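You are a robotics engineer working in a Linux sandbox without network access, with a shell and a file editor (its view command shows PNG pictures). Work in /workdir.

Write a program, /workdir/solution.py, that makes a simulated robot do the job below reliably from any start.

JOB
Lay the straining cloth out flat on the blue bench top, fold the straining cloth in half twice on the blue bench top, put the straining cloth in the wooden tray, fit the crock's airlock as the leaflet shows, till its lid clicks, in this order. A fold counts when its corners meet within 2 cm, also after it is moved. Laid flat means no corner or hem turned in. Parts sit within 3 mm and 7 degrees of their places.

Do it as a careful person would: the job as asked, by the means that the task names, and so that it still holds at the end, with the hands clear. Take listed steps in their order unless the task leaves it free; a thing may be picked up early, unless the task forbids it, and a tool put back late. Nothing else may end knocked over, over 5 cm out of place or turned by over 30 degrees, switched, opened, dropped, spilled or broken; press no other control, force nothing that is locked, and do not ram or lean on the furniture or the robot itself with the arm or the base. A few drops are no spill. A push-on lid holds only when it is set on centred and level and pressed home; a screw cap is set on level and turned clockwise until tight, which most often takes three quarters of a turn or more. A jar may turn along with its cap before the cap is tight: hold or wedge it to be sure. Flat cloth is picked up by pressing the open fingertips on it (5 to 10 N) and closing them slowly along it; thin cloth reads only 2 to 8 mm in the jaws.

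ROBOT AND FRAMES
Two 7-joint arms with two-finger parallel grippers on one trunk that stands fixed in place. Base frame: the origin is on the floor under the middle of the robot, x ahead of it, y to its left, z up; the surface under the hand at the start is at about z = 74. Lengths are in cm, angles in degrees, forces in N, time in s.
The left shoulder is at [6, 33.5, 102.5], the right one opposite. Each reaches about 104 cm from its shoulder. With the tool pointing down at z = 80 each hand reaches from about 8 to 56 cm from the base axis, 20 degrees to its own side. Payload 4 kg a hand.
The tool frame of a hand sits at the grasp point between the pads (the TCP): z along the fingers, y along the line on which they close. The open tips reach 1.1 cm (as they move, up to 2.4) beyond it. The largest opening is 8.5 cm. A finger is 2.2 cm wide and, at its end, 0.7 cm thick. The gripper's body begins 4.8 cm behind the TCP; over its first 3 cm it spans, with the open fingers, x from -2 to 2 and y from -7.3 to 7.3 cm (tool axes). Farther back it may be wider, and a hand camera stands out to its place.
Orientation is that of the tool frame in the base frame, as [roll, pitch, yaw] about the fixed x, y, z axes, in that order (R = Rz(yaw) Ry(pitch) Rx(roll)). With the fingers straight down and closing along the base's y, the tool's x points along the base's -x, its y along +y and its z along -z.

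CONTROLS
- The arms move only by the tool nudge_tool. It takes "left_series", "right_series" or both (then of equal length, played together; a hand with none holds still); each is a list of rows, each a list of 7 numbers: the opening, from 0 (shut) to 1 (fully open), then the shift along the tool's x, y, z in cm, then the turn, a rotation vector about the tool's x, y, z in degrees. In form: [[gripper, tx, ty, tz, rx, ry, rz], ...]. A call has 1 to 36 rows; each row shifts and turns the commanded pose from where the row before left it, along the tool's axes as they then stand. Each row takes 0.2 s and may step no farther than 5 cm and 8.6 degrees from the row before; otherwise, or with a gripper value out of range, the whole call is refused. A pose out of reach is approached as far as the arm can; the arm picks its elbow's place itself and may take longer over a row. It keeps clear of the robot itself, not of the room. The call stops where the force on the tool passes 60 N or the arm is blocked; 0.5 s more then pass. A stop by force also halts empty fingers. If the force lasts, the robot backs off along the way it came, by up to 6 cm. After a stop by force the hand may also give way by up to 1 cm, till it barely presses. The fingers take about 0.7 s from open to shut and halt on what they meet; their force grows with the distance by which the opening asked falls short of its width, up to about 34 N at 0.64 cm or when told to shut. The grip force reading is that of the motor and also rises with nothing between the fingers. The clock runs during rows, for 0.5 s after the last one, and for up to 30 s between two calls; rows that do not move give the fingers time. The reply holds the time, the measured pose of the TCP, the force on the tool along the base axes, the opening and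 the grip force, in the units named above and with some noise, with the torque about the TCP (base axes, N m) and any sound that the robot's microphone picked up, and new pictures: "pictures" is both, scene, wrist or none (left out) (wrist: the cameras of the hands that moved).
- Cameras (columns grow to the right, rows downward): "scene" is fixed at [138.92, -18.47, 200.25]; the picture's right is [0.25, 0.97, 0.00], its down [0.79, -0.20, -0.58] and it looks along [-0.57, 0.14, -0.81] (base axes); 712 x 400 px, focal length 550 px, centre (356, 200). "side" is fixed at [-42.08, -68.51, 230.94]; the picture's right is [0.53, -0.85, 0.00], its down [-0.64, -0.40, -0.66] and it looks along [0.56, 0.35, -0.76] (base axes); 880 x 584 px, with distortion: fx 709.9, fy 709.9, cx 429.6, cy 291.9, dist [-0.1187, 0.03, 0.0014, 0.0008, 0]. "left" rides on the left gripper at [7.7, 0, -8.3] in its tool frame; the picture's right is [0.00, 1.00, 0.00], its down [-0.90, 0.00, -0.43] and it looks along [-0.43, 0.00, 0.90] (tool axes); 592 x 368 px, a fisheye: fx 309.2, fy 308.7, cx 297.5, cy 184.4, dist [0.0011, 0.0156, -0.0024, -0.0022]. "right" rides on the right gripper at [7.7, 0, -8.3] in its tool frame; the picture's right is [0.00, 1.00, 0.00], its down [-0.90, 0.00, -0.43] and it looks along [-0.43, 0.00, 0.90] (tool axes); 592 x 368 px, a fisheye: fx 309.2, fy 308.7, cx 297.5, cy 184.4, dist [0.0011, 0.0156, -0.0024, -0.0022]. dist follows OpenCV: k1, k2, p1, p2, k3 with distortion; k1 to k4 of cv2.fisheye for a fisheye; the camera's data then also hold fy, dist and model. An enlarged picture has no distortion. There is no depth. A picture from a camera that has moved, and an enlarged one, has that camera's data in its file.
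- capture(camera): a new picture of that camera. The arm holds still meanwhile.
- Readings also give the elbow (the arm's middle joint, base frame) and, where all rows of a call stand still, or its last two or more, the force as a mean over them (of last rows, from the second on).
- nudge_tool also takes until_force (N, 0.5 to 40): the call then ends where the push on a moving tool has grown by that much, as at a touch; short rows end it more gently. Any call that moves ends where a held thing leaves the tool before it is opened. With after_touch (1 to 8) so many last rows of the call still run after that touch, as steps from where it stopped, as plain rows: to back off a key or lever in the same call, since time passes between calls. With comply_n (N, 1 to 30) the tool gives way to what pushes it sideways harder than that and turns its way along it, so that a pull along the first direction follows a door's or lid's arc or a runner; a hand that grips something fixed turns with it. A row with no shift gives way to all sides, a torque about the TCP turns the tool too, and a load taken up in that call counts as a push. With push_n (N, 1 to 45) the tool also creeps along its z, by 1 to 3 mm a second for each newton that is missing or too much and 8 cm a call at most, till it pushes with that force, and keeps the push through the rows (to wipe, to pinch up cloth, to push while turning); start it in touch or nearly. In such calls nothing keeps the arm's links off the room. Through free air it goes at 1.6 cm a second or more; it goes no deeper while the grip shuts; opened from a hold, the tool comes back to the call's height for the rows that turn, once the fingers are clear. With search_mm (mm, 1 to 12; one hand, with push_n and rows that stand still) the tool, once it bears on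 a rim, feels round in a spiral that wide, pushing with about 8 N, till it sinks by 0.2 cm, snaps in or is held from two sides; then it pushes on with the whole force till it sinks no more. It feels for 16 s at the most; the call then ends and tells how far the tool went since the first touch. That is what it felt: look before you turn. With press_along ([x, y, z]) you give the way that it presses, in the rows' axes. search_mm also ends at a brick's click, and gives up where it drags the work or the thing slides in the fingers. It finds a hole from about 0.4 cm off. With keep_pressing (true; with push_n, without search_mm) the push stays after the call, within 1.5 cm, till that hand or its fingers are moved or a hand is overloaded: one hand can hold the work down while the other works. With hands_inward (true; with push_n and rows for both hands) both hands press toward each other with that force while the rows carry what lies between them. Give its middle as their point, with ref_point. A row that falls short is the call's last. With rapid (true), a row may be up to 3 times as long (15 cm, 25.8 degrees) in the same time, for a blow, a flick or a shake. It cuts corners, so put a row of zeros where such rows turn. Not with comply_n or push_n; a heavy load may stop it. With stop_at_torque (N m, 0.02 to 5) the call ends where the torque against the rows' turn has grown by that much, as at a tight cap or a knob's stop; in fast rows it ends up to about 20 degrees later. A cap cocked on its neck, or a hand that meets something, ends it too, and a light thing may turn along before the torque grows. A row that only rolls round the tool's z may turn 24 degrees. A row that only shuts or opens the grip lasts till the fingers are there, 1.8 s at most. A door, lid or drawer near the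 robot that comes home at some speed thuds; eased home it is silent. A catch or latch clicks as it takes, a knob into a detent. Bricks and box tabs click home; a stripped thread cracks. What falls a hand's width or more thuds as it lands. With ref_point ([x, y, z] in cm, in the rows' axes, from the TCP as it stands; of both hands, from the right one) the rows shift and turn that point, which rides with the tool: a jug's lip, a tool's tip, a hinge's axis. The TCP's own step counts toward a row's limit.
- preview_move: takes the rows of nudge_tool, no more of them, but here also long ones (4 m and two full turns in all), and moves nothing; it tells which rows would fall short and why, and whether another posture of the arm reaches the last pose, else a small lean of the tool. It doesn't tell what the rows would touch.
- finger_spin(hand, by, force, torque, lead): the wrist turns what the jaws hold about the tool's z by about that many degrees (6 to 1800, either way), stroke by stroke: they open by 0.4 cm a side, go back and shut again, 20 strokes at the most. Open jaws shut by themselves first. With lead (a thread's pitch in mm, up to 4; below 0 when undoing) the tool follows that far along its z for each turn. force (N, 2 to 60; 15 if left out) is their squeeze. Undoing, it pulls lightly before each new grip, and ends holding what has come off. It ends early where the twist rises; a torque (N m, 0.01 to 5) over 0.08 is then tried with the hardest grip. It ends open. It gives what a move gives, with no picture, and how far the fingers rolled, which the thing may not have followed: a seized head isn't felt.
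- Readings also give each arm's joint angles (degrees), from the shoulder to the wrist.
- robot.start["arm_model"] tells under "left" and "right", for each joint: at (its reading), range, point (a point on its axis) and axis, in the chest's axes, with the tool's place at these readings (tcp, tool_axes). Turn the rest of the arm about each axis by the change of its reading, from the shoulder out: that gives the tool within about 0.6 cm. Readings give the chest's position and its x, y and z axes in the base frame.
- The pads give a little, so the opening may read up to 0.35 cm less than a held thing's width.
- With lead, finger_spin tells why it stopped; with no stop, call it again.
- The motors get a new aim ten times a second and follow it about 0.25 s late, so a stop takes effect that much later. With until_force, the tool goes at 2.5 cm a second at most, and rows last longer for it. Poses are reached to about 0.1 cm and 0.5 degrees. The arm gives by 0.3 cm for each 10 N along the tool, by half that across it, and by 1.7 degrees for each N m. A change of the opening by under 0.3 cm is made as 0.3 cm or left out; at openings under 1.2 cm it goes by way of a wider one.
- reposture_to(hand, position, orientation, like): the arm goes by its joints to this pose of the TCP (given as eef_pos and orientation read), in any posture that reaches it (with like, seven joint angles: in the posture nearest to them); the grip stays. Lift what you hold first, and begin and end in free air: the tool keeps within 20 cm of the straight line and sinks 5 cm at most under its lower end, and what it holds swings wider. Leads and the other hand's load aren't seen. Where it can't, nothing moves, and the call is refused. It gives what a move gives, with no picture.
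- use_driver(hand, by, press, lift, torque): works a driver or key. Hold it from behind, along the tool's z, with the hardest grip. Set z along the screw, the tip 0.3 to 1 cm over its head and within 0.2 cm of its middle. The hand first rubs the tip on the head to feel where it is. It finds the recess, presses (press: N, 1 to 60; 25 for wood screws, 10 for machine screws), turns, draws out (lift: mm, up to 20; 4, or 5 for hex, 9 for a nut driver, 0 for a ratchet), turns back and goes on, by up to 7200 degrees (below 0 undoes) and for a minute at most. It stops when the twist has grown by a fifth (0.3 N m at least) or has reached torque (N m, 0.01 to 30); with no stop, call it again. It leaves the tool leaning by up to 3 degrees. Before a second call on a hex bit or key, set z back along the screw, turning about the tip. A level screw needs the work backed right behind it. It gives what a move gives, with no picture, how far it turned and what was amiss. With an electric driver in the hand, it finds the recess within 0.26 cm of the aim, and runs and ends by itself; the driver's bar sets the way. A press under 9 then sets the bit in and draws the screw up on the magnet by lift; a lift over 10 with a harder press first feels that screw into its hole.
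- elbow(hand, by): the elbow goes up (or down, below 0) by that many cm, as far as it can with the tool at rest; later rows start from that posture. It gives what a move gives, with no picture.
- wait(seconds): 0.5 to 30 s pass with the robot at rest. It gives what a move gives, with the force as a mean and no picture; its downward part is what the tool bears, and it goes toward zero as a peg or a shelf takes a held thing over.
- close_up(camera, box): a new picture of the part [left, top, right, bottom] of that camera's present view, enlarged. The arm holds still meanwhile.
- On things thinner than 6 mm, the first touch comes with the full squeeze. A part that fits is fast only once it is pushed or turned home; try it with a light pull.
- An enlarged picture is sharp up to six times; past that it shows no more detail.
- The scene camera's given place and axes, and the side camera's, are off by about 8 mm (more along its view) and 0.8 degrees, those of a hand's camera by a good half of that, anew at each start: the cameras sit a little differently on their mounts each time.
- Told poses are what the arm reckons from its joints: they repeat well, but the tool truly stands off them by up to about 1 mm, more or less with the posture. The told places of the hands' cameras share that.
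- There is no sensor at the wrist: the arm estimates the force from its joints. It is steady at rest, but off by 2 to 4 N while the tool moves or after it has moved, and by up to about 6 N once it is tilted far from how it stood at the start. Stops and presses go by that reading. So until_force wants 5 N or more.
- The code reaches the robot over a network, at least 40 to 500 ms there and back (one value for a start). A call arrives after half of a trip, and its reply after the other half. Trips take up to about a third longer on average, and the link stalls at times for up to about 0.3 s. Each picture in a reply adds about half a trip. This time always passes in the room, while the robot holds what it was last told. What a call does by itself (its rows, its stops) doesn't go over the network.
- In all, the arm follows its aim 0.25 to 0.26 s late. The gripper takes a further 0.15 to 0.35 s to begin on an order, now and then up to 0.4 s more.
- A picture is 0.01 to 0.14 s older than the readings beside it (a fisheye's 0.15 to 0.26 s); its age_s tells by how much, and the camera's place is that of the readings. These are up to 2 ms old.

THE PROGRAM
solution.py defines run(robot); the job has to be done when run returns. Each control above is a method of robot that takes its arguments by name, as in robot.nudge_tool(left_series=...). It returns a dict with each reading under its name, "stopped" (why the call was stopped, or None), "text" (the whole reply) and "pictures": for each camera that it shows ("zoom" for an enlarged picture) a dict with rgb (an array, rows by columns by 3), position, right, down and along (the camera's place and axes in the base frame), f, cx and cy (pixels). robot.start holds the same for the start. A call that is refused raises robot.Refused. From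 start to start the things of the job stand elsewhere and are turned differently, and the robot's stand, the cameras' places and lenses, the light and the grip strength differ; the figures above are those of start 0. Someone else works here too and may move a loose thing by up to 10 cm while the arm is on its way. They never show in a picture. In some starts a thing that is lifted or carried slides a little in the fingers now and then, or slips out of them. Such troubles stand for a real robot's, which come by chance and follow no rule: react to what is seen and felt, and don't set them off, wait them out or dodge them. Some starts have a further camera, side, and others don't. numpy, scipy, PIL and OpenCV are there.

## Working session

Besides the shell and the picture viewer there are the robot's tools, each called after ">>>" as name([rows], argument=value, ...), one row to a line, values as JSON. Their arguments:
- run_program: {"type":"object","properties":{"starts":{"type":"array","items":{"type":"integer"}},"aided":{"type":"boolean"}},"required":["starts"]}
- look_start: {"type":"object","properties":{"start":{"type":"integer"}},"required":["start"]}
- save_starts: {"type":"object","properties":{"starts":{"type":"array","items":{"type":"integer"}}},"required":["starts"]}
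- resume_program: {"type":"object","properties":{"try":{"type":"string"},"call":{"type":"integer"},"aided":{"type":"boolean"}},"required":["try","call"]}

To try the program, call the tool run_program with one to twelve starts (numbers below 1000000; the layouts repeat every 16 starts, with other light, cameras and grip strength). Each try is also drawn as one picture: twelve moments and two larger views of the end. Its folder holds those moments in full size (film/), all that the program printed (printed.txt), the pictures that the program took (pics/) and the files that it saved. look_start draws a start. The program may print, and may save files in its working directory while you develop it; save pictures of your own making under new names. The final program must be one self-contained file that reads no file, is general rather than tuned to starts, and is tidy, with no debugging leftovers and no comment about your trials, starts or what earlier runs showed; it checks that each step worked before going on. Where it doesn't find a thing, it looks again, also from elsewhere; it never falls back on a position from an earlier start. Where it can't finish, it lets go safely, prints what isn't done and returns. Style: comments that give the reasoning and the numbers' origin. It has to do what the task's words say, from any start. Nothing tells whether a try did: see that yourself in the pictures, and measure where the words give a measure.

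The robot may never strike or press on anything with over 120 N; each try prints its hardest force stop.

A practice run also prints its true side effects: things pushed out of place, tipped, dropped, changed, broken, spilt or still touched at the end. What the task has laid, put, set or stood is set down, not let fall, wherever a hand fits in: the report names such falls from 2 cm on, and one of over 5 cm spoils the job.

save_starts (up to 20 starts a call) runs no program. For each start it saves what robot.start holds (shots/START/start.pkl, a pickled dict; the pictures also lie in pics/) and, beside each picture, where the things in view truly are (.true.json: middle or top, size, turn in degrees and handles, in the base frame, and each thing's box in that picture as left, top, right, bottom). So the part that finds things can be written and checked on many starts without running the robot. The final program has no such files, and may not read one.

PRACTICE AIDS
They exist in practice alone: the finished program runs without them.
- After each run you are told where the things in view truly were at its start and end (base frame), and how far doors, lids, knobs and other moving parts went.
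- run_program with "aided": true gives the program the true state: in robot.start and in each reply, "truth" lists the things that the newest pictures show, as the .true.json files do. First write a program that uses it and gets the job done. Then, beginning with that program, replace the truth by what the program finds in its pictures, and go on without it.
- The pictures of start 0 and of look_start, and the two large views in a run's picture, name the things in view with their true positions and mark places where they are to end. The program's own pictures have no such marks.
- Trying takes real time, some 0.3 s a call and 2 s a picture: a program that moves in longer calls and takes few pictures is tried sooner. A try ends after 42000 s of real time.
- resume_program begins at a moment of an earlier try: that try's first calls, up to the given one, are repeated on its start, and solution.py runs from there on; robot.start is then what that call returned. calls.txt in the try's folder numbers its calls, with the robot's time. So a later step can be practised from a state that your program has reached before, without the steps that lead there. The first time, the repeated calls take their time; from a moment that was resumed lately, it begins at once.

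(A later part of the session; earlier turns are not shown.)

```bash
cd /workdir; cat src/f_cloth_see.py src/g_site.py src/j_run.py
```

```text
# ------------------------------------------------------------------------------------------ seeing the cloth

WIDTH, LENGTH = 34.4, 39.0              # along the hems and between them
STRIPE = 3.9                            # from a hem to the middle of its pair of stripes
WHOLE = [(LENGTH, WIDTH), (WIDTH, LENGTH)]

# Corners go near left, near right, far right, far left. size is (depth, width), as it should be. The tips are
# where the cloth comes nearest to the corners, the gaps how near, and spill how far it sticks out of the rectangle.
Outline = namedtuple('Outline', 'corners angle size tips gaps spill')


def sides_of(outline):
    """Lengths of the near, right, far and left side."""
    return distance(outline.corners, np.roll(outline.corners, -1, 0))


def cloth_mask(plan, allowed):
    """The largest patch of cream with red stripes, out to the sharpest edge round it."""
    allowed = allowed & plan.seen
    stripes = plan.coloured((30, 70), 0.3) & allowed
    burnt = plan.rgb[..., :2].min(2) > 243              # in a bright picture the cream turns white
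    pale = (plan.warm > 0.05) & (plan.strength < 0.42) & (abs(plan.red) < 0.16) & (plan.light > -0.7) | burnt
    patches = plan.morph(pale & allowed | stripes, cv2.MORPH_CLOSE, 0.3)
    patches = plan.morph(patches, cv2.MORPH_OPEN, 0.4)          # without the joints of the floor
    core = largest(plan.morph(ndi.binary_fill_holes(patches), cv2.MORPH_OPEN, 1.0))
    if (core & pale).sum() < 50 * plan.density ** 2:
        return None
    # Glare turns the blue top grey, so only what is nearly as warm as the cloth, or clearly blue, is sure.
    cream, zone = np.percentile(plan.warm[core & pale], 60), plan.morph(core, cv2.MORPH_DILATE, 1.6)
    markers = np.zeros(core.shape, np.int32)
    wood = plan.morph(plan.coloured((5, 28), 0.45), cv2.MORPH_OPEN, 0.5)
    markers[(plan.warm < cream - 0.28) | wood | ~allowed | ~zone] = 1
    sure = pale & (plan.warm > cream - 0.09) | burnt | stripes
    markers[plan.morph(sure & patches & zone, cv2.MORPH_ERODE, 0.1)] = 2
    grown = cv2.watershed(np.ascontiguousarray(plan.rgb), markers) == 2
    return ndi.binary_fill_holes(largest(plan.morph(grown, cv2.MORPH_OPEN, 0.2)))


class Cloth:
    """The cloth as one picture shows it."""

    def __init__(self, plan, mask):
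        self.plan, self.mask = plan, mask
        self.open = mask.sum() / plan.density ** 2 / (WIDTH * LENGTH)
        self.centre = plan.points[mask].mean(0)
        self.rim = plan.rim(mask)
        red = plan.coloured((30, 70), 0.3) & plan.morph(mask, cv2.MORPH_ERODE, 0.2)
        self.stripes = plan.points[::2, ::2][red[::2, ::2]]

    def outline(self, sizes):
        """The rectangle of one of the sizes that most of the rim and the stripes agree with.

        The far side counts for less: it is the one that was held last, and may be turned in.
        """
        line, best = np.arange(-60, 60, 0.1), None

        def tally(places, blur):
            return ndi.gaussian_filter1d(np.histogram(places, np.r_[line, 60])[0].astype(float), blur * 10)

        for angle in np.arange(-45, 45, 0.5):
            rim, stripes = (spun(points - self.centre, -angle) for points in (self.rim, self.stripes))
            rims, reds = [tally(each, 0.4) for each in rim.T], [tally(each, 0.9) for each in stripes.T]
            for size in sizes:
                score, middle = 0, []
                for span, edges, red, trust in zip(size, rims, reds, (0.5, 1)):
                    def at(values, offset):
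                        return np.interp(line + offset, line, values)

                    below = np.cumsum(edges)
                    outside = at(below, -span / 2 - 1) + below[-1] - at(below, span / 2 + 1)
                    votes = at(edges, -span / 2) + trust * at(edges, span / 2) - 0.08 * outside
                    if span == LENGTH:
                        votes += at(red, STRIPE - span / 2) + at(red, span / 2 - STRIPE)
                    score += votes.max()
                    middle.append(line[votes.argmax()] + 0.05)
                if best is None or score > best[0]:
                    best = (score, angle, np.array(size), np.array(middle))
        _, angle, size, middle = best
        rim = spun(self.rim - self.centre, -angle) - middle
        corners = np.array([self.corner(size / 2 - rim * signs, size) * -signs + size / 2 * signs
                            for signs in np.array([(-1, 1), (-1, -1), (1, -1), (1, 1)])])
        corners = self.centre + spun(corners + middle, angle)
        tips = self.rim[distance(self.rim[:, None], corners).argmin(0)]
        if distance(tips, corners)[:2].max() > 2 and distance(*tips[:2]) > size[1] - 0.8:
            corners[:2] = tips[:2]                      # the near side is all there, only askew
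        return Outline(corners, angle, size, tips, distance(tips, corners), (abs(rim) - size / 2).max())

    @staticmethod
    def corner(rim, size):
        """Where the two sides meet, with the rim given from the rectangle's corner inward. Cloth shears a little."""
        corner = np.zeros(2)
        for axis in (0, 1):
            along, off = rim[:, 1 - axis], rim[:, axis]
            near = (along > 2.5) & (along < min(14, size[1 - axis] - 2.5)) & (abs(off) < 2)
            if near.sum() > 70:
                line = np.polyfit(along[near], off[near], 1)
                if abs(line[0]) < 0.15 and np.std(off[near] - np.polyval(line, along[near])) < 0.2:
                    corner[axis] = line[1]
        return corner

    def hem_ends(self):
        """Both ends of the longest run of stripes that shows, left one first, with the way it runs there."""
        if len(self.stripes) < 20:
            return None
        tree = linkage(self.stripes, 'single')
        runs = fcluster(tree, max(4.5, tree[-1, 2] - 0.01), 'distance')     # two hems at most; folds hide a few cm
        found = []
        for run in set(runs):
            points = self.stripes[runs == run]
            apart = distance(points[:, None], points[None])
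            ends = [(points[apart[end] < 2.5].mean(0), unit(points[end] - points[apart[end] < 6].mean(0)))
                    for end in np.unravel_index(apart.argmax(), apart.shape)]
            found.append((apart.max(), sorted(ends, key=lambda end: -end[0][1])))
        length, ends = max(found, key=lambda each: each[0])
        return ends if length > 10 else None


# ------------------------------------------------------------------------------------------------ the bench

class Site:
    """The bench and what stands on it, as last seen."""

    def __init__(self, robot):
        self.arms = Arms(robot)
        self.eyes = Eyes(self.arms)
        self.bench = self.tray = self.heap = self.cloth_y = None
        self.things = {}

    def survey(self):
        """Find everything with both cameras, from further places if the first two don't show it all."""
        eyes = self.eyes
        for count, (x, y, turn) in enumerate([(52, 21, 90), (56, 21, 0), (66, 36, 0), (50, 36, 0), (66, 16, 0)]):
            eyes.aim({hand: eyes.viewpoint(hand, (x, y * SIDE[hand], 122), -turn * SIDE[hand]) for hand in HANDS})
            for hand in HANDS:
                eyes.whole(hand)
            if count == 0:
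                continue
            left, right = (eyes.calibrate(hand) for hand in HANDS)
            self.bench = bench = find_bench(left)
            if bench:
                self.tray = next(filter(None, (find_tray(picture, bench) for picture in right[::-1])), None)
                self.things = {}
                self.heap = self.cloth_in(right[-1], (bench.left + bench.right) / 2) or self.heap
            if bench and self.tray and self.heap:
                self.cloth_y = self.heap.centre[1]
                self.things = find_things(left, bench, [(*xy, 1.5, TOP + 4) for xy in self.heap.rim[::20]])
                if len(self.things) == len(LOOKS):
                    break
        if 'crock' not in self.things:
            raise Trouble('bench, tray, cloth and crock are not all to be seen')
        self.measure_edge()

    def measure_edge(self):
        """The fingers will work 3 mm from the bench's edge, so it is measured from close by."""
        for y in self.cloth_y + np.array([-16, -28, -4]):
            edge = self.bench.edge
            self.eyes.aim({'right': self.eyes.viewpoint('right', (edge + 8, y, TOP + 25), lean=10)})
            picture = self.eyes.enlarged('right', (edge, y, TOP), 10)
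            edge = edge_near(picture, edge, y + np.arange(-8, 8.1, 0.5), 2.5)
            if edge is not None:
                self.bench = self.bench._replace(edge=edge)
                return
        raise Trouble("the bench's edge is not to be seen")

    def posts(self):
        return posts_of(self.things) + tray_posts(self.tray)

    def cloth_in(self, picture, y, z=TOP + 0.1):
        """The cloth on the bench around y, if the picture shows it."""
        edge, right, left = self.bench
        plan = Plan(picture, (edge + 21, y), 27, z)
        posts = posts_of(self.things)
        if self.tray:
            posts += tray_posts(self.tray) + [(*self.tray.centre, TRAY_SIDE / 2, TRAY_TOP)]
        xs, ys = np.moveaxis(plan.points, -1, 0)
        leaflet = (xs > edge + LEAFLET - 1) & (ys > (left + right) / 2 + 6)
        overhang = (xs > edge - 4.5) & (plan.light > 0)     # the floor and the robot's stand are darker than the top
        mask = cloth_mask(plan, ((xs > edge) | overhang) & (ys > right + 0.3) & ~leaflet & ~plan.hidden_by(posts))
        return None if mask is None else Cloth(plan, mask)

    def see_cloth(self):
        """The cloth from above, with the camera turned and set off so that its fingers are out of the way."""
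        edge, right, left = self.bench
        places = [self.cloth_y, right + 63, right + 35]
        while places:
            y = places.pop(0)
            self.eyes.aim({'left': Arms.REST['left'],
                           'right': self.eyes.viewpoint('right', (edge + 19, y - 12, TOP + 52), 90)})
            picture = self.eyes.enlarged('right', (edge + 21, y, TOP), 27)
            cloth = self.cloth_in(picture, y)
            if cloth is None:
                continue
            if abs(cloth.rim[:, 1] - y).max() > 26 and abs(cloth.centre[1] - y) > 3 and places:
                places[0] = cloth.centre[1]             # it runs out of the picture
                continue
            # From this height the camera's tilt is worth 3 mm; the bench's edge in the same picture takes it out.
            covered = cloth.plan.points[cloth.mask & (cloth.plan.points[..., 0] < edge + 2), 1]
            free = [line for line in y + np.arange(-26, 26, 0.5) if not (abs(covered - line) < 1.5).any()]
            seen = edge_near(picture, edge, free, 1.2) if len(free) > 8 else None
            if seen is not None:
                picture.position[0] += edge - seen
            self.cloth_y = cloth.centre[1]
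            return self.cloth_in(picture, y, TOP + (0.1 if cloth.open > 0.45 else 0.6)) or cloth
        raise Trouble('the cloth is not to be seen on the bench')

    def see_things(self, skip, gap=OPEN):
        """Find the crock and the small things anew, from two sides."""
        edge, _, left = self.bench
        pictures = []
        for x, y in ((18, -44), (24, -22)):
            self.eyes.aim({'left': self.eyes.viewpoint('left', (edge + x, left + y, 122))._replace(gap=gap)})
            pictures.append(self.eyes.whole('left'))
        things = find_things(pictures, self.bench, skip=skip)
        if 'crock' not in things:
            raise Trouble('the crock is not to be seen')
        self.things = things

    def see_tray(self):
        """Find the tray anew, first where it should be. Returns the picture."""
        edge, right, _ = self.bench
        for x, y in (self.tray.centre, (edge + 42, right + 25), (edge + 28, right + 45)):
            self.eyes.aim({'left': Arms.REST['left'], 'right': self.eyes.viewpoint('right', (x - 9, y, 122))})
            picture = self.eyes.whole('right')
            tray = find_tray(picture, self.bench)
            if tray:
                self.tray = tray
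                return picture
        raise Trouble('the tray is not to be seen')

    def move_tray(self, centre, angle, avoid=None):
        """Slide the tray by its left wall, taking hold away from the points to avoid. Returns a picture of it."""
        arms = self.arms
        for _ in range(4):
            picture = self.see_tray()
            tray = self.tray
            if distance(tray.centre, centre) < 2.5 and abs(tray.angle - angle) < 8:
                return picture

            def wall(along, centre=tray.centre, angle=tray.angle):
                return centre + spun((along, (tray.size[1] - TRAY_WALL) / 2), angle)

            along = -6 if avoid is None else max((-6, -9, -3, 0),
                                                 key=lambda along: min(3.5, distance(avoid, wall(along)).min()))
            start, end = wall(along), wall(along, centre, angle)
            lean = min(range(0, 41, 2), key=lambda lean: sum(strain('right', above(xy, 1.6, downward(turn, lean)))
                                                             for xy, turn in ((start, tray.angle), (end, angle))))
            R = downward(tray.angle, lean)
            arms.go({'right': [eased('right', above(start, 20, R, 3.4)), above(start, 5, R, 3.4)]})
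            if not arms.play({'right': [above(start, 1.6, R, 3.4)]}, 0.5, until_force=10):
                arms.play({'right': [Way(gap=0), Way()]})
            if abs(arms.gap('right') - TRAY_WALL) < 0.5:
                ways = [above(wall(along, tray.centre + (centre - tray.centre) * k, turn), 1.75, downward(turn, lean))
                        for k, turn in zip(np.linspace(0, 1, 5), np.linspace(tray.angle, angle, 5))]
                if not arms.play({'right': ways + [above(end, 1.6, ways[-1].R)]}, 2.2):
                    self.tray = tray._replace(centre=np.array(centre), angle=angle)
            arms.play({'right': [Way(gap=3.0), Way(), arms.raised('right', TOP + 10)]}, 3)
        raise Trouble('the tray could not be moved')


# -------------------------------------------------------------------------------------------------- the job

def put_cloth_away(site, to_do):
    """The tray stands where the cloth has to be spread, so it waits in the back corner and is then put back."""
    home, work = site.tray, ClothWork(site)
    corner = (site.bench.edge + 55, site.bench.right + 12.8)
    print('lane', work.lane, 'bench', site.bench, site.tray, site.things)  #DEV
    try:
        for _ in range(3):
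            try:
                site.move_tray(corner, 0, site.heap.rim)
                to_do.update(CLOTH_STEPS)
                flat = work.lay_flat()
                to_do.discard(CLOTH_STEPS[0])
                packet = work.fold_twice(flat)
                to_do.discard(CLOTH_STEPS[1])
                work.put_in_tray(packet)
                to_do.discard(CLOTH_STEPS[2])
                return
            except Trouble as trouble:
                print('Starting over with the cloth:', trouble)
                work.lay_down()
        raise Trouble('three goes at the cloth failed')
    finally:
        site.move_tray(home.centre, home.angle)


CLOTH_STEPS = ['lay the cloth flat', 'fold it twice', 'put it in the tray']
AIRLOCK_STEPS = {name: 'fit the ' + name for name in PARTS}


def run(robot):
    site, steps = Site(robot), CLOTH_STEPS + list(AIRLOCK_STEPS.values())
    to_do = set(steps)
    try:
        site.survey()
        put_cloth_away(site, to_do)
        site.arms.rest()
        airlock = Airlock(site)
        for name, step in AIRLOCK_STEPS.items():
            airlock.fit(name)
            to_do.discard(step)
        print('Done.')
    except (Trouble, robot.Refused) as trouble:
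        print('Stopped: %s. Not done: %s.' % (trouble, ', '.join(step for step in steps if step in to_do)))
    site.arms.play({hand: [site.arms.raised(hand, 104), Arms.REST[hand]] for hand in HANDS})
```

```bash
cd /workdir; cat src/i_airlock.py; cat dev/wrap.py dev/x16.py
```

```text
# ---------------------------------------------------------------------------------------------- the airlock

# In the leaflet's order. Sizes as measured in the pictures: edges are the circles that show (radius, depth under
# the top), and with less support than sure they are something else's. grip is how far under the top the fingertips
# go. A part's foot meets its seat at the height entry. From there it is lowered by sink, has found the hole if it
# goes by engaged, and is pushed until its top is at home. Fingertips that press it are straddle apart.
Part = namedtuple('Part', 'edges sure height grip seat entry sink engaged home push straddle')
NECK = Part([(1.89, 0), (1.465, 0)], 0.6, *[None] * 6, NECK_TOP, 0, None)
RING = Part([(2.8, 0), (2.1, 0), (2.8, 1.0)], 0.56, 1.1, 1.0, NECK, NECK_TOP, 2.3, 1.6, 87.9, 0, None)
BUNG = Part([(1.8, 0), (0.51, 0.08), (1.8, 1.2)], 0.7, 2.8, 1.25, NECK, NECK_TOP, 1.7, 0.3, 90.4, 30, 1.6)
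CUP = Part([(1.69, 0), (1.39, 0), (1.69, 4.2)], 0.58, 6.4, 3.0, BUNG, 90.4, 2.3, 1.2, 94.6, 28, 2.4)
FLOAT = Part([(0.945, 0), (0.945, 4.0)], 0.62, 4.0, 1.2, CUP, 95.2, 2.9, 2.0, 95.6, 0, None)
LID = Part([(2.09, 0), (2.09, 2.2)], 0.6, 2.2, 1.8, CUP, 94.6, 0.75, 0.2, 96.2, 40, 0)
PARTS = {'ring': RING, 'bung': BUNG, 'cup': CUP, 'float': FLOAT, 'lid': LID}

WAISTS = {'bung': (1.2, 1.45), 'cup': (4.2, 0.55)}      # how far under the top they narrow, and to what radius
UNDERSIDES = {'bung': (1.3, 1.4, 1.5), 'float': (0.6, 0.68), 'lid': (1.65, 1.72, 1.8)}      # radii that show there

AZIMUTHS = range(-105, 106, 15)         # what the last joint allows all over the bench

# A part in the left hand: the middle of its top and its axis in the tool frame, and the tool's axes for fitting it.
Hold = namedtuple('Hold', 'top axis R')


def width_of(part):
    return 2 * part.edges[0][0]


def gripping(part, top, R):
    """The waypoint that has an upright part in the middle of the pads, 1.3 cm behind their tips."""
    way = above(top[:2] + 1.3 * R[:2, 2], top[2] - part.grip - TOP, R, width_of(part))
    return way._replace(gap=width_of(part) + 1.6)


def lying(plan, name):
    """The middle of a part on its side and the way from its foot to its top, by matching its shadow picture.

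    Of the float and the lid, which end is which doesn't show.
    """
    part, own = PARTS[name], coloured_like(plan, name)
    if part is CUP:
        own &= ~coloured_like(plan, 'float')
    wide, narrow = WAISTS.get(name, (part.height, 0))
    size = 5 * plan.density
    offsets, best = np.stack(np.mgrid[-size:size + 1, -size:size + 1], -1) / plan.density, None
    for angle in range(0, 360, 4):
        along, aside = np.moveaxis(spun(offsets, -angle), -1, 0)
        radius = np.where(along > part.height / 2 - wide, width_of(part) / 2, narrow)
        shape = (abs(along) < part.height / 2) & (abs(aside) < radius)
        score = cv2.filter2D(own * np.float32(2) - 1, -1, np.float32(shape / shape.sum()),
                             borderType=cv2.BORDER_CONSTANT)
        if best is None or score.max() > best[0]:
            best = (score.max(), plan.points.reshape(-1, 2)[score.argmax()], heading(angle))
    return (np.r_[best[1], plan.z], np.r_[best[2], 0]) if best[0] > 0.5 else None


def upside_down(picture, centre, name):
    """Whether the circle shows that only the part's underside has."""
    support = max((find_round(picture, centre, [(radius, 0)], 0.15).support for radius in UNDERSIDES.get(name, [])),
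                  default=0)
    print('UNDER', name, support)  #DEV
    return support > 0.55


class Airlock:
    """The left hand fits the parts one by one, looking at part and seat in the same picture pose."""

    def __init__(self, site):
        self.site, self.arms, self.eyes = site, site.arms, site.eyes
        self.fitted, self.taken_from, self.picture = [], None, None

    def go(self, ways, step=4.8, within=0.6):
        self.arms.go({'left': ways}, step, within)

    def play(self, ways, step=4.8, **options):
        return self.arms.play({'left': ways}, step, **options)

    def over(self, way, z):
        """The waypoint straight over this one, leaning away from the shoulder if arm or wrist need it."""
        tip = np.r_[(way.p + TIP * way.R[:, 2])[:2], z]
        R, axis = within_reach('left', tip, way.R), np.cross(tip - shoulder('left'), UP)
        return min((tip_at(tip, turned(axis, lean) @ R, way.gap) for lean in (0, 10, 20, 30)),
                   key=lambda each: cramp('left', each) + 3 * strain('left', each))

    def locate(self, guess, edges, reach, rise=0.0, **how):
        """A round top near guess. Its height is taken as guessed, unless its size in the picture says otherwise."""
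        self.picture = self.eyes.enlarged('left', guess, edges[0][0] + reach + 0.6 * (edges[-1][1] + rise) + 0.5)
        circle = find_round(self.picture, guess, edges, reach, **how)
        if rise:
            free = find_round(self.picture, guess, edges, reach, rise, **how)
            if abs(free.centre[2] - guess[2]) > 0.3 and free.support > circle.support + 0.05:
                circle = free
        note_round(guess, circle, free if rise else None)  #DEV
        return circle

    def awkwardness(self, way, name):
        """Rises where the arm is strained or the hand comes within 1.5 cm of a thing, the wall or the leaflet."""
        bench, things = self.site.bench, self.site.things
        posts = posts_of({other: xy for other, xy in things.items() if other != name})
        posts += [(*self.site.tray.centre, 0.7 * TRAY_SIDE, TRAY_TOP), (*Arms.REST['right'].p[:2], 12, 140)]
        centres, radii = hand_balls(way)
        x, y, z = centres.T
        room = (np.minimum(bench.left + 2 - y, bench.edge + LEAFLET - x + (z - TOP) / 2) - radii).min()
        if way.p[2] < NECK_TOP:
            room = min(room, clearance(way, posts + [(*things['crock'], 2.1, LID.home)]))
        return 3 * strain('left', way) + 0.15 * cramp('left', way) + 2 * max(0, 1.5 - room)

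    def fitting_axes(self, name, lean):
        """Cost and tool axes of the best way to come at the crock with the fingers leaning so."""
        part, options = PARTS[name], []
        top = np.r_[self.site.things['crock'], part.entry + part.height + 2]
        for azimuth in AZIMUTHS:
            way = gripping(part, top, downward(azimuth, lean))
            look = self.looking(part, Hold(way.R.T @ (top - way.p), None, way.R))
            options.append((self.awkwardness(way, name) + self.awkwardness(look, name) + 0.004 * abs(azimuth), way.R))
        return min(options, key=lambda option: option[0])

    def come_over(self, way):
        here = Way(self.arms.p['left'], self.arms.R['left'])
        self.go([self.arms.raised('left', 84), self.over(here, 99) if here.p[2] < 101 else None, self.over(way, 99)])
        self.arms.lift_elbow('left', 40)
        self.go([way._replace(p=way.p + 9 * UP), Way()])

    def reach_standing(self, name):
        """Come over a part and look. Returns the grip's waypoint and the hold, if the part stands on one end."""
        part, options = PARTS[name], []
        top = np.r_[self.site.things[name], TOP + part.height]
        for lean in range(0, 41, 5):
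            cost, fitting = self.fitting_axes(name, lean)
            for azimuth in AZIMUTHS:
                way = gripping(part, top, downward(azimuth, lean))
                options.append((cost + self.awkwardness(way, name) + 3 * strain('left', way._replace(p=way.p + 9 * UP))
                                + 0.03 * abs(lean - 10) + 0.003 * angle_between(way.R, fitting), way, fitting))
        _, way, fitting = min(options, key=lambda option: option[0])
        self.come_over(way)
        circle = self.locate(top, part.edges, 1.6)
        if circle.support < part.sure:
            return None
        way = gripping(part, circle.centre, way.R)
        return way, Hold(way.R.T @ (circle.centre - way.p), way.R.T @ UP, fitting)

    def find_lying(self, name):
        middle = np.r_[self.site.things[name], TOP + width_of(PARTS[name]) / 2]
        self.eyes.aim({'left': self.eyes.viewpoint('left', np.r_[middle[:2] - (2, 0), 104])})
        found = lying(Plan(self.eyes.enlarged('left', middle, 8), middle, 8, middle[2]), name)
        if found is None:
            raise Trouble('the %s is not where it was seen' % name)
        return found

    def lying_cup_grip(self, middle, axis):
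        """Fingers that lean toward a lying cup's stem can stand it up over the crock. Returns cost, grip and hold."""
        top, options = middle + axis * CUP.height / 2, []
        for lean in range(20, 51, 5):
            cost, fitting = self.fitting_axes('cup', 90 - lean)
            R = downward(angle_of(axis), -lean)
            way = Way(top - 1.8 * axis - 0.1 * UP - 1.6 * R[:, 2], R, width_of(CUP) + 1.6)
            cost += self.awkwardness(way, 'cup') + 0.02 * abs(lean - 40) + max(0, abs(angle_of(axis)) - 105)
            options.append((cost, way, Hold(R.T @ (top - way.p), R.T @ axis, fitting)))
        return min(options, key=lambda option: option[0])

    def easy_place(self, name, lean, azimuths=AZIMUTHS):
        """The free spot, and the azimuth, at which the hand is most at ease with the fingers leaning so."""
        edge, right, left = self.site.bench
        posts = posts_of({other: xy for other, xy in self.site.things.items() if other != name})
        spots = [xy for xy in grid(15, 5) + (edge + 22, (left + right) / 2 + 15)
                 if min(distance(xy, post[:2]) - post[2] for post in posts) > 5.5]
        return min(((xy, azimuth) for xy in spots for azimuth in azimuths),
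                   key=lambda place: 0.005 * abs(place[1]) + sum(
                       self.awkwardness(above(place[0], 0.3, downward(place[1], each), 5), name) for each in (0, lean)))

    def shift_part(self, name, middle, axis, R0, xy, R1):
        """Take a part across its body with the tool's axes R0, set it down at xy with R1. Returns middle and axis."""
        part, new_axis = PARTS[name], R1 @ R0.T @ axis
        new_middle = np.r_[xy, TOP + (part.height if abs(new_axis[2]) > 0.5 else width_of(part)) / 2]
        ends = ((middle, R0), (new_middle, R1))
        # The fingertips go as far past the middle as the bench lets them, before and after.
        beyond = min(1, *((place[2] - TOP - 0.25 - FINGER_HALF * abs(R[2, 0])) / -R[2, 2] for place, R in ends))
        take, put = (Way(place + (beyond - tip_length(width_of(part))) * R[:, 2], R, width_of(part) + 1.6)
                     for place, R in ends)
        self.come_over(take)
        self.grip(name, take)
        self.come_over(put._replace(gap=None))
        self.go([Way(put.p + 0.7 * UP)], 2.5, 0.3)
        self.play([Way(put.p - 0.1 * UP)], 0.25, until_force=6)
        self.taken_from = None
        self.play([Way(gap=put.gap), Way(), self.arms.shifted('left', 4 * UP)], 1.5)
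        self.site.things[name] = xy
        return new_middle, new_axis

    def put_right(self, name, middle, axis):
        """Take a fallen part from above to where there is room, and there turn it up by a quarter.

        The cup stands badly on its stem, so it is only laid ready for the fingers. Returns the new axis.
        """
        firsts = AZIMUTHS if axis[2] < -0.5 else [a for a in (angle_of(axis), angle_of(-axis)) if abs(a) <= 105]
        first, lean = min(((first, lean) for first in firsts for lean in (0, -15, 15, 30)), key=lambda how: (
            self.awkwardness(above(middle[:2], 0.3, downward(*how), 5), name) + 0.02 * abs(how[1])))
        leans = (-40, 50) if heading(first) @ axis[:2] > 0 else (50, -40)       # toward the foot, in both cases
        if name == 'cup' and leans[0] > 0:
            xy, azimuth = self.easy_place(name, 0, (-105, 105))
        else:
            xy, azimuth = self.easy_place(name, leans[0])
        middle, axis = self.shift_part(name, middle, axis, downward(first, lean), xy, downward(azimuth, lean))
        if name != 'cup':
            if abs(axis[2]) < 0.5:                      # it may have rolled
                middle, seen = self.find_lying(name)
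                axis = seen * np.sign(seen @ axis)
                azimuth += wrap(angle_of(axis) - azimuth, 180)
            xy, second = self.easy_place(name, leans[1])
            axis = self.shift_part(name, middle, axis, downward(azimuth, leans[0]), xy, downward(second, leans[1]))[1]
        self.arms.rest(['left'])
        return axis

    def reach(self, name, may_have_fallen):
        """Returns the grip's waypoint and the hold. A part that has fallen over is first put right."""
        laid = UP
        for _ in range(6 if name in self.site.things else 0):
            found = laid[2] > 0.5 and self.reach_standing(name)
            if found:
                middle, axis = found[0].p + found[0].R @ found[1].top, -UP
                if not (may_have_fallen and upside_down(self.picture, middle, name)):
                    return found
                middle[2] -= PARTS[name].height / 2
            else:
                middle, axis = self.find_lying(name)
                if name == 'cup':
                    cost, way, hold = self.lying_cup_grip(middle, axis)
                    if cost < 4:
                        self.come_over(way)
                        return way, hold
                elif axis @ laid < -0.5:
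                    axis = -axis
            laid, may_have_fallen = self.put_right(name, middle, axis), True
        raise Trouble('the %s is not to be had' % name)

    def holds(self, part):
        """The pads and the rubber give, so a grip reads up to 0.45 cm under the part's width."""
        return -0.6 < self.arms.gap('left') - width_of(part) < 0.3 and self.arms.opening['left'] < width_of(part)

    def grip(self, name, way):
        part = PARTS[name]
        self.go([way._replace(p=way.p + (part.grip + 1) * UP)], 2.5, 0.3)
        if not self.play([way], 0.5, until_force=12):
            self.play([Way(gap=width_of(part) + 0.5), Way(gap=width_of(part) - 0.8), Way(rows=2)])
        if not self.holds(part):
            raise Trouble('the fingers missed the %s' % name)
        self.taken_from = way

    def pick(self, name, may_have_fallen):
        way, hold = self.reach(name, may_have_fallen)
        self.grip(name, way)
        shift = way.R.T @ (way.p - self.arms.pose('left').p)
        return hold._replace(top=(hold.top + shift) * (1, 0, 1))    # the jaws centre it

    def looking(self, part, hold):
        """The pose with the part 2.5 cm higher than its seat and so far back that it doesn't hide it."""
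        camera, top = hold.R @ CAMERA, hold.R @ hold.top
        ahead = unit(np.cross(UP, hold.R[:, 1]))
        rim = top + ahead * width_of(part) / 2 - camera
        shadow = (rim * (1 + (part.height + 2.5) / -rim[2]) + camera - top) @ ahead
        back = max(5, shadow + 2.5)
        return Way(np.r_[self.site.things['crock'], part.entry + part.height + 2.5] - ahead * back - top, hold.R)

    def sight(self, name, hold):
        """Returns the hold as the camera sees it, and the middle of the seat."""
        part = PARTS[name]
        for _ in range(2):
            self.go([self.looking(part, hold), Way()], 3.5, 0.4)
            if not self.holds(part):
                raise Trouble('the %s slipped out' % name)
            p, R = self.arms.pose('left')[:2]
            edges = np.array(part.edges) * (0.97 if part is BUNG else 1, 1)         # rubber shrinks in the grip
            held = self.locate(p + R @ hold.top, edges, 0.8, 1.2, axis=R @ hold.axis, tilt=9 * (part is CUP),
                               squeezed=R[:, 1] * (part is BUNG))
            if held.support > part.sure - 0.13:         # the fingers hide some of it
                tilted = held.axis @ R @ hold.axis < math.cos(math.radians(1.5))    # less is the picture's noise
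                hold = hold._replace(top=R.T @ (held.centre - p), axis=R.T @ held.axis if tilted else hold.axis)
            seat = self.locate(np.r_[self.site.things['crock'], part.seat.home], part.seat.edges, 1.5)
            if seat.support > part.seat.sure:
                self.site.things['crock'] = seat.centre[:2]
                return hold, seat.centre[:2]
            self.site.see_things(self.fitted + [name], None)
        raise Trouble('the seat of the %s is not to be seen' % name)

    def insert(self, name, hold):
        """Lower the part until it touches. If that is on the rim, look again and try a little to the side."""
        part, arms = PARTS[name], self.arms
        for aside in ((0, 0), (0, 0), (0.15, 0), (-0.15, 0), (0, 0.15), (0, -0.15)):
            hold, seat = self.sight(name, hold)
            R = Rot.align_vectors([UP], [hold.R @ hold.axis])[0].as_matrix() @ hold.R
            foot = hold.top - part.height * hold.axis

            def foot_now():
                p, axes = arms.pose('left')[:2]
                return p + axes @ foot

            self.go([Way(np.r_[seat, part.entry + z] - R @ foot, R) for z in (2.5, 0.7)] + [Way()], 2, 0.3)
            error = np.r_[seat + aside, part.entry + 0.7] - foot_now()      # the arm's own, about 1 mm
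            self.play([arms.shifted('left', error - UP * z) for z in (0, 0.7 + part.sink)], 0.25, until_force=6)
            print('sunk', name, np.round(part.entry - foot_now()[2], 2), np.round(error, 2))  #DEV
            if not self.holds(part):
                raise Trouble('the %s slipped out' % name)
            if part.entry - foot_now()[2] > part.engaged:
                return hold
            self.play([Way(np.r_[arms.p['left'][:2], self.looking(part, hold).p[2]])], 1.5)
        raise Trouble('the %s does not go in' % name)

    def push(self, force):
        """Push straight down and ease off. Returns whether something clicked."""
        self.play([Way(rows=10)], push_n=force, press_along=(-self.arms.R['left'][2]).tolist())
        heard = any(sound in self.arms.last['text'] for sound in ('snap', 'click'))
        self.play([Way(self.arms.pose('left').p)])
        return heard

    def seat_home(self, name, hold):
        """Push the part home, let go and look. What still stands proud is pressed with the fingertips."""
        part, arms = PARTS[name], self.arms
        clicked = part.push and self.push(part.push)
        self.taken_from = None
        self.play([Way(gap=width_of(part) + 1.3), Way(), arms.shifted('left', 2 * UP - 2 * arms.R['left'][:, 2])], 1.5)
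        for attempt in range(3):
            look = self.looking(part, hold)
            self.go([arms.raised('left', look.p[2]), look._replace(gap=width_of(part) + 2), Way()], 3)
            xy = self.site.things['crock']
            top = self.locate(np.r_[xy, part.home], [edge for edge in part.edges if edge[1] < 3], 0.8, 1.5)
            if top.support < part.sure:
                raise Trouble('the %s is not on the crock' % name)
            if top.centre[2] < part.home + 0.3 and (clicked or attempt or part is not LID):
                return
            if part.push:
                R = within_reach('left', top.centre, downward(angle_of(np.cross(UP, hold.R[:, 1])), 10))
                self.go([touching(top.centre[:2], top.centre[2] - TOP + z, R, part.straddle) for z in (5, 1.2)], 3, 0.3)
                clicked = self.push(40)
                self.play([arms.shifted('left', 4 * UP)])
        raise Trouble('the %s is not home' % name)

    def put_back(self, part):
        """Set a part that is still in the hand down where it was, and open."""
        arms, way = self.arms, self.taken_from
        if way and self.holds(part):
            self.play([arms.raised('left', 106), self.over(way, 102)._replace(gap=None), Way(way.p + 2 * UP, way.R)], 3)
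            self.play([Way(way.p)], 0.5, until_force=8)
        self.taken_from = None
        self.play([Way(gap=width_of(part) + 1.6), Way(), arms.shifted('left', 5 * UP)], 2)

    def fit(self, name):
        part, arms = PARTS[name], self.arms
        for attempt in range(4):
            try:
                if arms.flipped('left'):
                    self.play([arms.raised('left', 108)])       # well over the airlock, as the hand may sink
                    arms.rest(['left'])
                if attempt or not self.fitted:
                    self.site.see_things(self.fitted)
                hold = self.pick(name, attempt > 0)
                look, here = self.looking(part, hold), Way(arms.p['left'], arms.R['left'])
                self.go([arms.shifted('left', 3 * UP), self.over(here, look.p[2] - 1),
                         look._replace(p=look.p + 1.5 * UP)], 3.5)
                arms.lift_elbow('left', 40)
                self.seat_home(name, self.insert(name, hold))
                self.fitted.append(name)
                self.site.things.pop(name, None)
                return
            except Trouble as trouble:
                print('Fitting the airlock:', trouble)
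                self.put_back(part)
        raise Trouble('the %s could not be fitted' % name)




# ================================================================= development wrapper
import pickle, traceback, sys as _sys, time as _time, builtins as _b
np.set_printoptions(precision=2, suppress=True, linewidth=220)
_LOG = open('log.txt', 'w'); _REC = []; _P = None
def print(*a, **k):
    _b.print(*a, file=_LOG, **k); _LOG.flush()
def _where():
    f = _sys._getframe(2); names = []
    while f and f.f_code.co_name != 'run':
        if f.f_code.co_name not in ('play', 'go', 'aim', 'call', '<lambda>', '_run'): names.append(f.f_code.co_name)
        f = f.f_back
    return '<'.join(names[:3])
class Proxy:
    def __init__(s, robot):
        s.r, s.start, s.Refused, s.n, s.T, s.t = robot, robot.start, robot.Refused, 0, {}, 0
        s.truth(robot.start); s.last = robot.start
    def truth(s, r):
        s.now = {t['name'] + ('_top' if 'top' in t else ''): t for t in r.pop('truth', [])}; s.T.update(s.now)
    def __getattr__(s, name):
        def call(**k):
            s.n += 1; w = _where()
            if name == 'close_up' and 'see_cloth' in w and s.last['time'] > CLOTH_CAP: raise TimeoutError('cloth cap')
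            if s.last['time'] > CAP: raise TimeoutError('cap')
            try: r = getattr(s.r, name)(**k)
            except s.r.Refused as e:
                print('  #%d %s %s REFUSED %s' % (s.n, name, w, str(e)[:300])); raise
            if r.get('pictures'):
                s.truth(r); _REC.append(dict(n=s.n, where=w, pictures=r['pictures'], truth=s.now, pose={h: (s.last[h + '_eef_pos'], s.last[h + '_orientation'], s.last[h + '_finger_gap']) for h in HANDS}))
                pickle.dump(_REC[-1], open('rec%03d.pkl' % s.n, 'wb')); _REC.pop()
                print('  #%d %s %s' % (s.n, name, w))
            elif 'left_eef_pos' in r:
                s.last = r; hs = [h for h in HANDS if h + '_series' in k or k.get('hand') == h]
                extra = [l[:230] for l in r['text'].split('\n') if l and not l.startswith(('left_', 'right_', 'time', 'chest', 'left joints', 'right joints', 'stops so far'))]
                print('  #%d t%.1f %s' % (s.n, r['time'], w), *['%s p%s F%s g%.2f/%d J%s' % (h[0], np.round(r[h + '_eef_pos'], 1).tolist(), np.round(r[h + '_contact_force']).astype(int).tolist(), r[h + '_finger_gap'], r[h + '_gripper_force'], np.round(r[h + '_joint angles']).astype(int).tolist()) for h in hs], *extra, sep=' | ')
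            return r
        return call
def _cloth():
    t = _P.now.get('straining cloth')
    return 'TRUE %s top %s open %s' % (t['own_corners'], t['top_z'], t['lies_open']) if t else 'no truth'
def peek(tag):
    if not PEEK: return
    cam = 'side' if 'side' in _P.start['pictures'] else 'scene'
    _P.capture(camera=cam); print('PEEK', tag, _cloth())
def note(cloth, outline):
    print('SEEN', cloth and 'open %.2f' % cloth.open, outline and 'angle %.1f size %s gaps %s sides %s spill %.1f corners %s' % (outline.angle, outline.size, outline.gaps.round(1), (sides_of(outline) - np.tile(outline.size[::-1], 2)).round(1), outline.spill, outline.corners.round(1).tolist()), '\n    ', _cloth())
    if cloth is not None and _P.n:
        P = cloth.plan; im = P.rgb.copy(); px = lambda p: tuple(((p - P.origin) * P.density).astype(int)[::-1].tolist())
        for p in cloth.rim[::4]: cv2.circle(im, px(p), 1, (0, 0, 0), -1)
        for k in range(4 if outline else 0): cv2.line(im, px(outline.corners[k]), px(outline.corners[k - 1]), (0, 255, 0), 1)
        cv2.imwrite('c%03d.jpg' % _P.n, im[::-1, ::-1, ::-1])
def note_round(guess, circle, free):
    near = sorted((t for t in _P.now.values() if 'foot_top_z' in t), key=lambda t: distance(np.r_[t['centre'][:2], t['foot_top_z'][1]], guess))[:1]
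    print('ROUND guess', np.array(guess), 'got', circle.centre, 'axis', circle.axis, '%.2f' % circle.support, free and ('free', free.centre, round(float(free.support), 2)), [(t['name'], t['centre'], t['foot_top_z'], t['tilt']) for t in near])
_run, _cloth_job = run, put_cloth_away
def put_cloth_away(site, to_do):
    try:
        if DO_CLOTH: _cloth_job(site, to_do)
    except Exception:
        print('CLOTH FAILED', traceback.format_exc())
    print('CLOTH END', _P.last['time'], to_do, _P.T.get('straining cloth'))
def run(robot):
    global _P
    _P = Proxy(robot)
    try: _run(_P)
    except Exception: print('CRASH', traceback.format_exc())
    print('END', _P.last['time'])
PEEK = DO_CLOTH = True

CLOTH_CAP, CAP = 430, 620

CLOTH_CAP, CAP = 600, 720
def _layout():
    c = _P.T['cider crock']['centre']
    return {(73, 21): 4, (70, 44): 5}.get(next((k for k in ((73, 21), (70, 44)) if distance(k, c[:2]) < 2.5), None))
_PLAN = {4: dict(bung='flip', cup='lay', lid='drop'), 5: dict(ring='drop', bung='drop', float='flip', lid='flip')}
_pca = put_cloth_away
def put_cloth_away(site, to_do):
    print('LAYOUT', _layout())
    if _layout() is None: _pca(site, to_do)
_pick = Airlock.pick
def pick(self, name, fallen):
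    how = _PLAN.get(_layout(), {}).pop(name, None)
    if not how: return _pick(self, name, fallen)
    print('SETUP', name, how)
    way, hold = self.reach_standing(name); middle = way.p + way.R @ hold.top - UP * PARTS[name].height / 2
    if how == 'drop':
        self.grip(name, way); self.go([Way(way.p + 7 * UP, turned(LEFT, -15) @ way.R)]); self.taken_from = None
    elif how == 'lay':
        xy, az = self.easy_place(name, -40)
        middle, _ = self.shift_part(name, middle, UP, way.R, xy, downward(az, math.degrees(math.asin(way.R[2, 0]))))
        xy, az2 = self.easy_place(name, 50)
        self.shift_part(name, middle, UP, downward(az, -40), xy, downward(az2, 50)); self.arms.rest(['left'])
    else:
        laid = self.put_right(name, middle, -UP)
        middle, axis = self.find_lying(name); print('LYING', middle, axis, laid, _P.now.get({'bung': 'rubber bung', 'float': 'yellow float', 'lid': 'red airlock lid'}[name]))
        self.put_right(name, middle, axis * np.sign(axis @ laid))
    raise Trouble('set up')
Airlock.pick = pick
_fl = Airlock.find_lying
def find_lying(self, name):
    r = _fl(self, name); print('FOUND LYING', name, r, [t for k, t in _P.now.items() if k.endswith(name)]); return r
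Airlock.find_lying = find_lying
```

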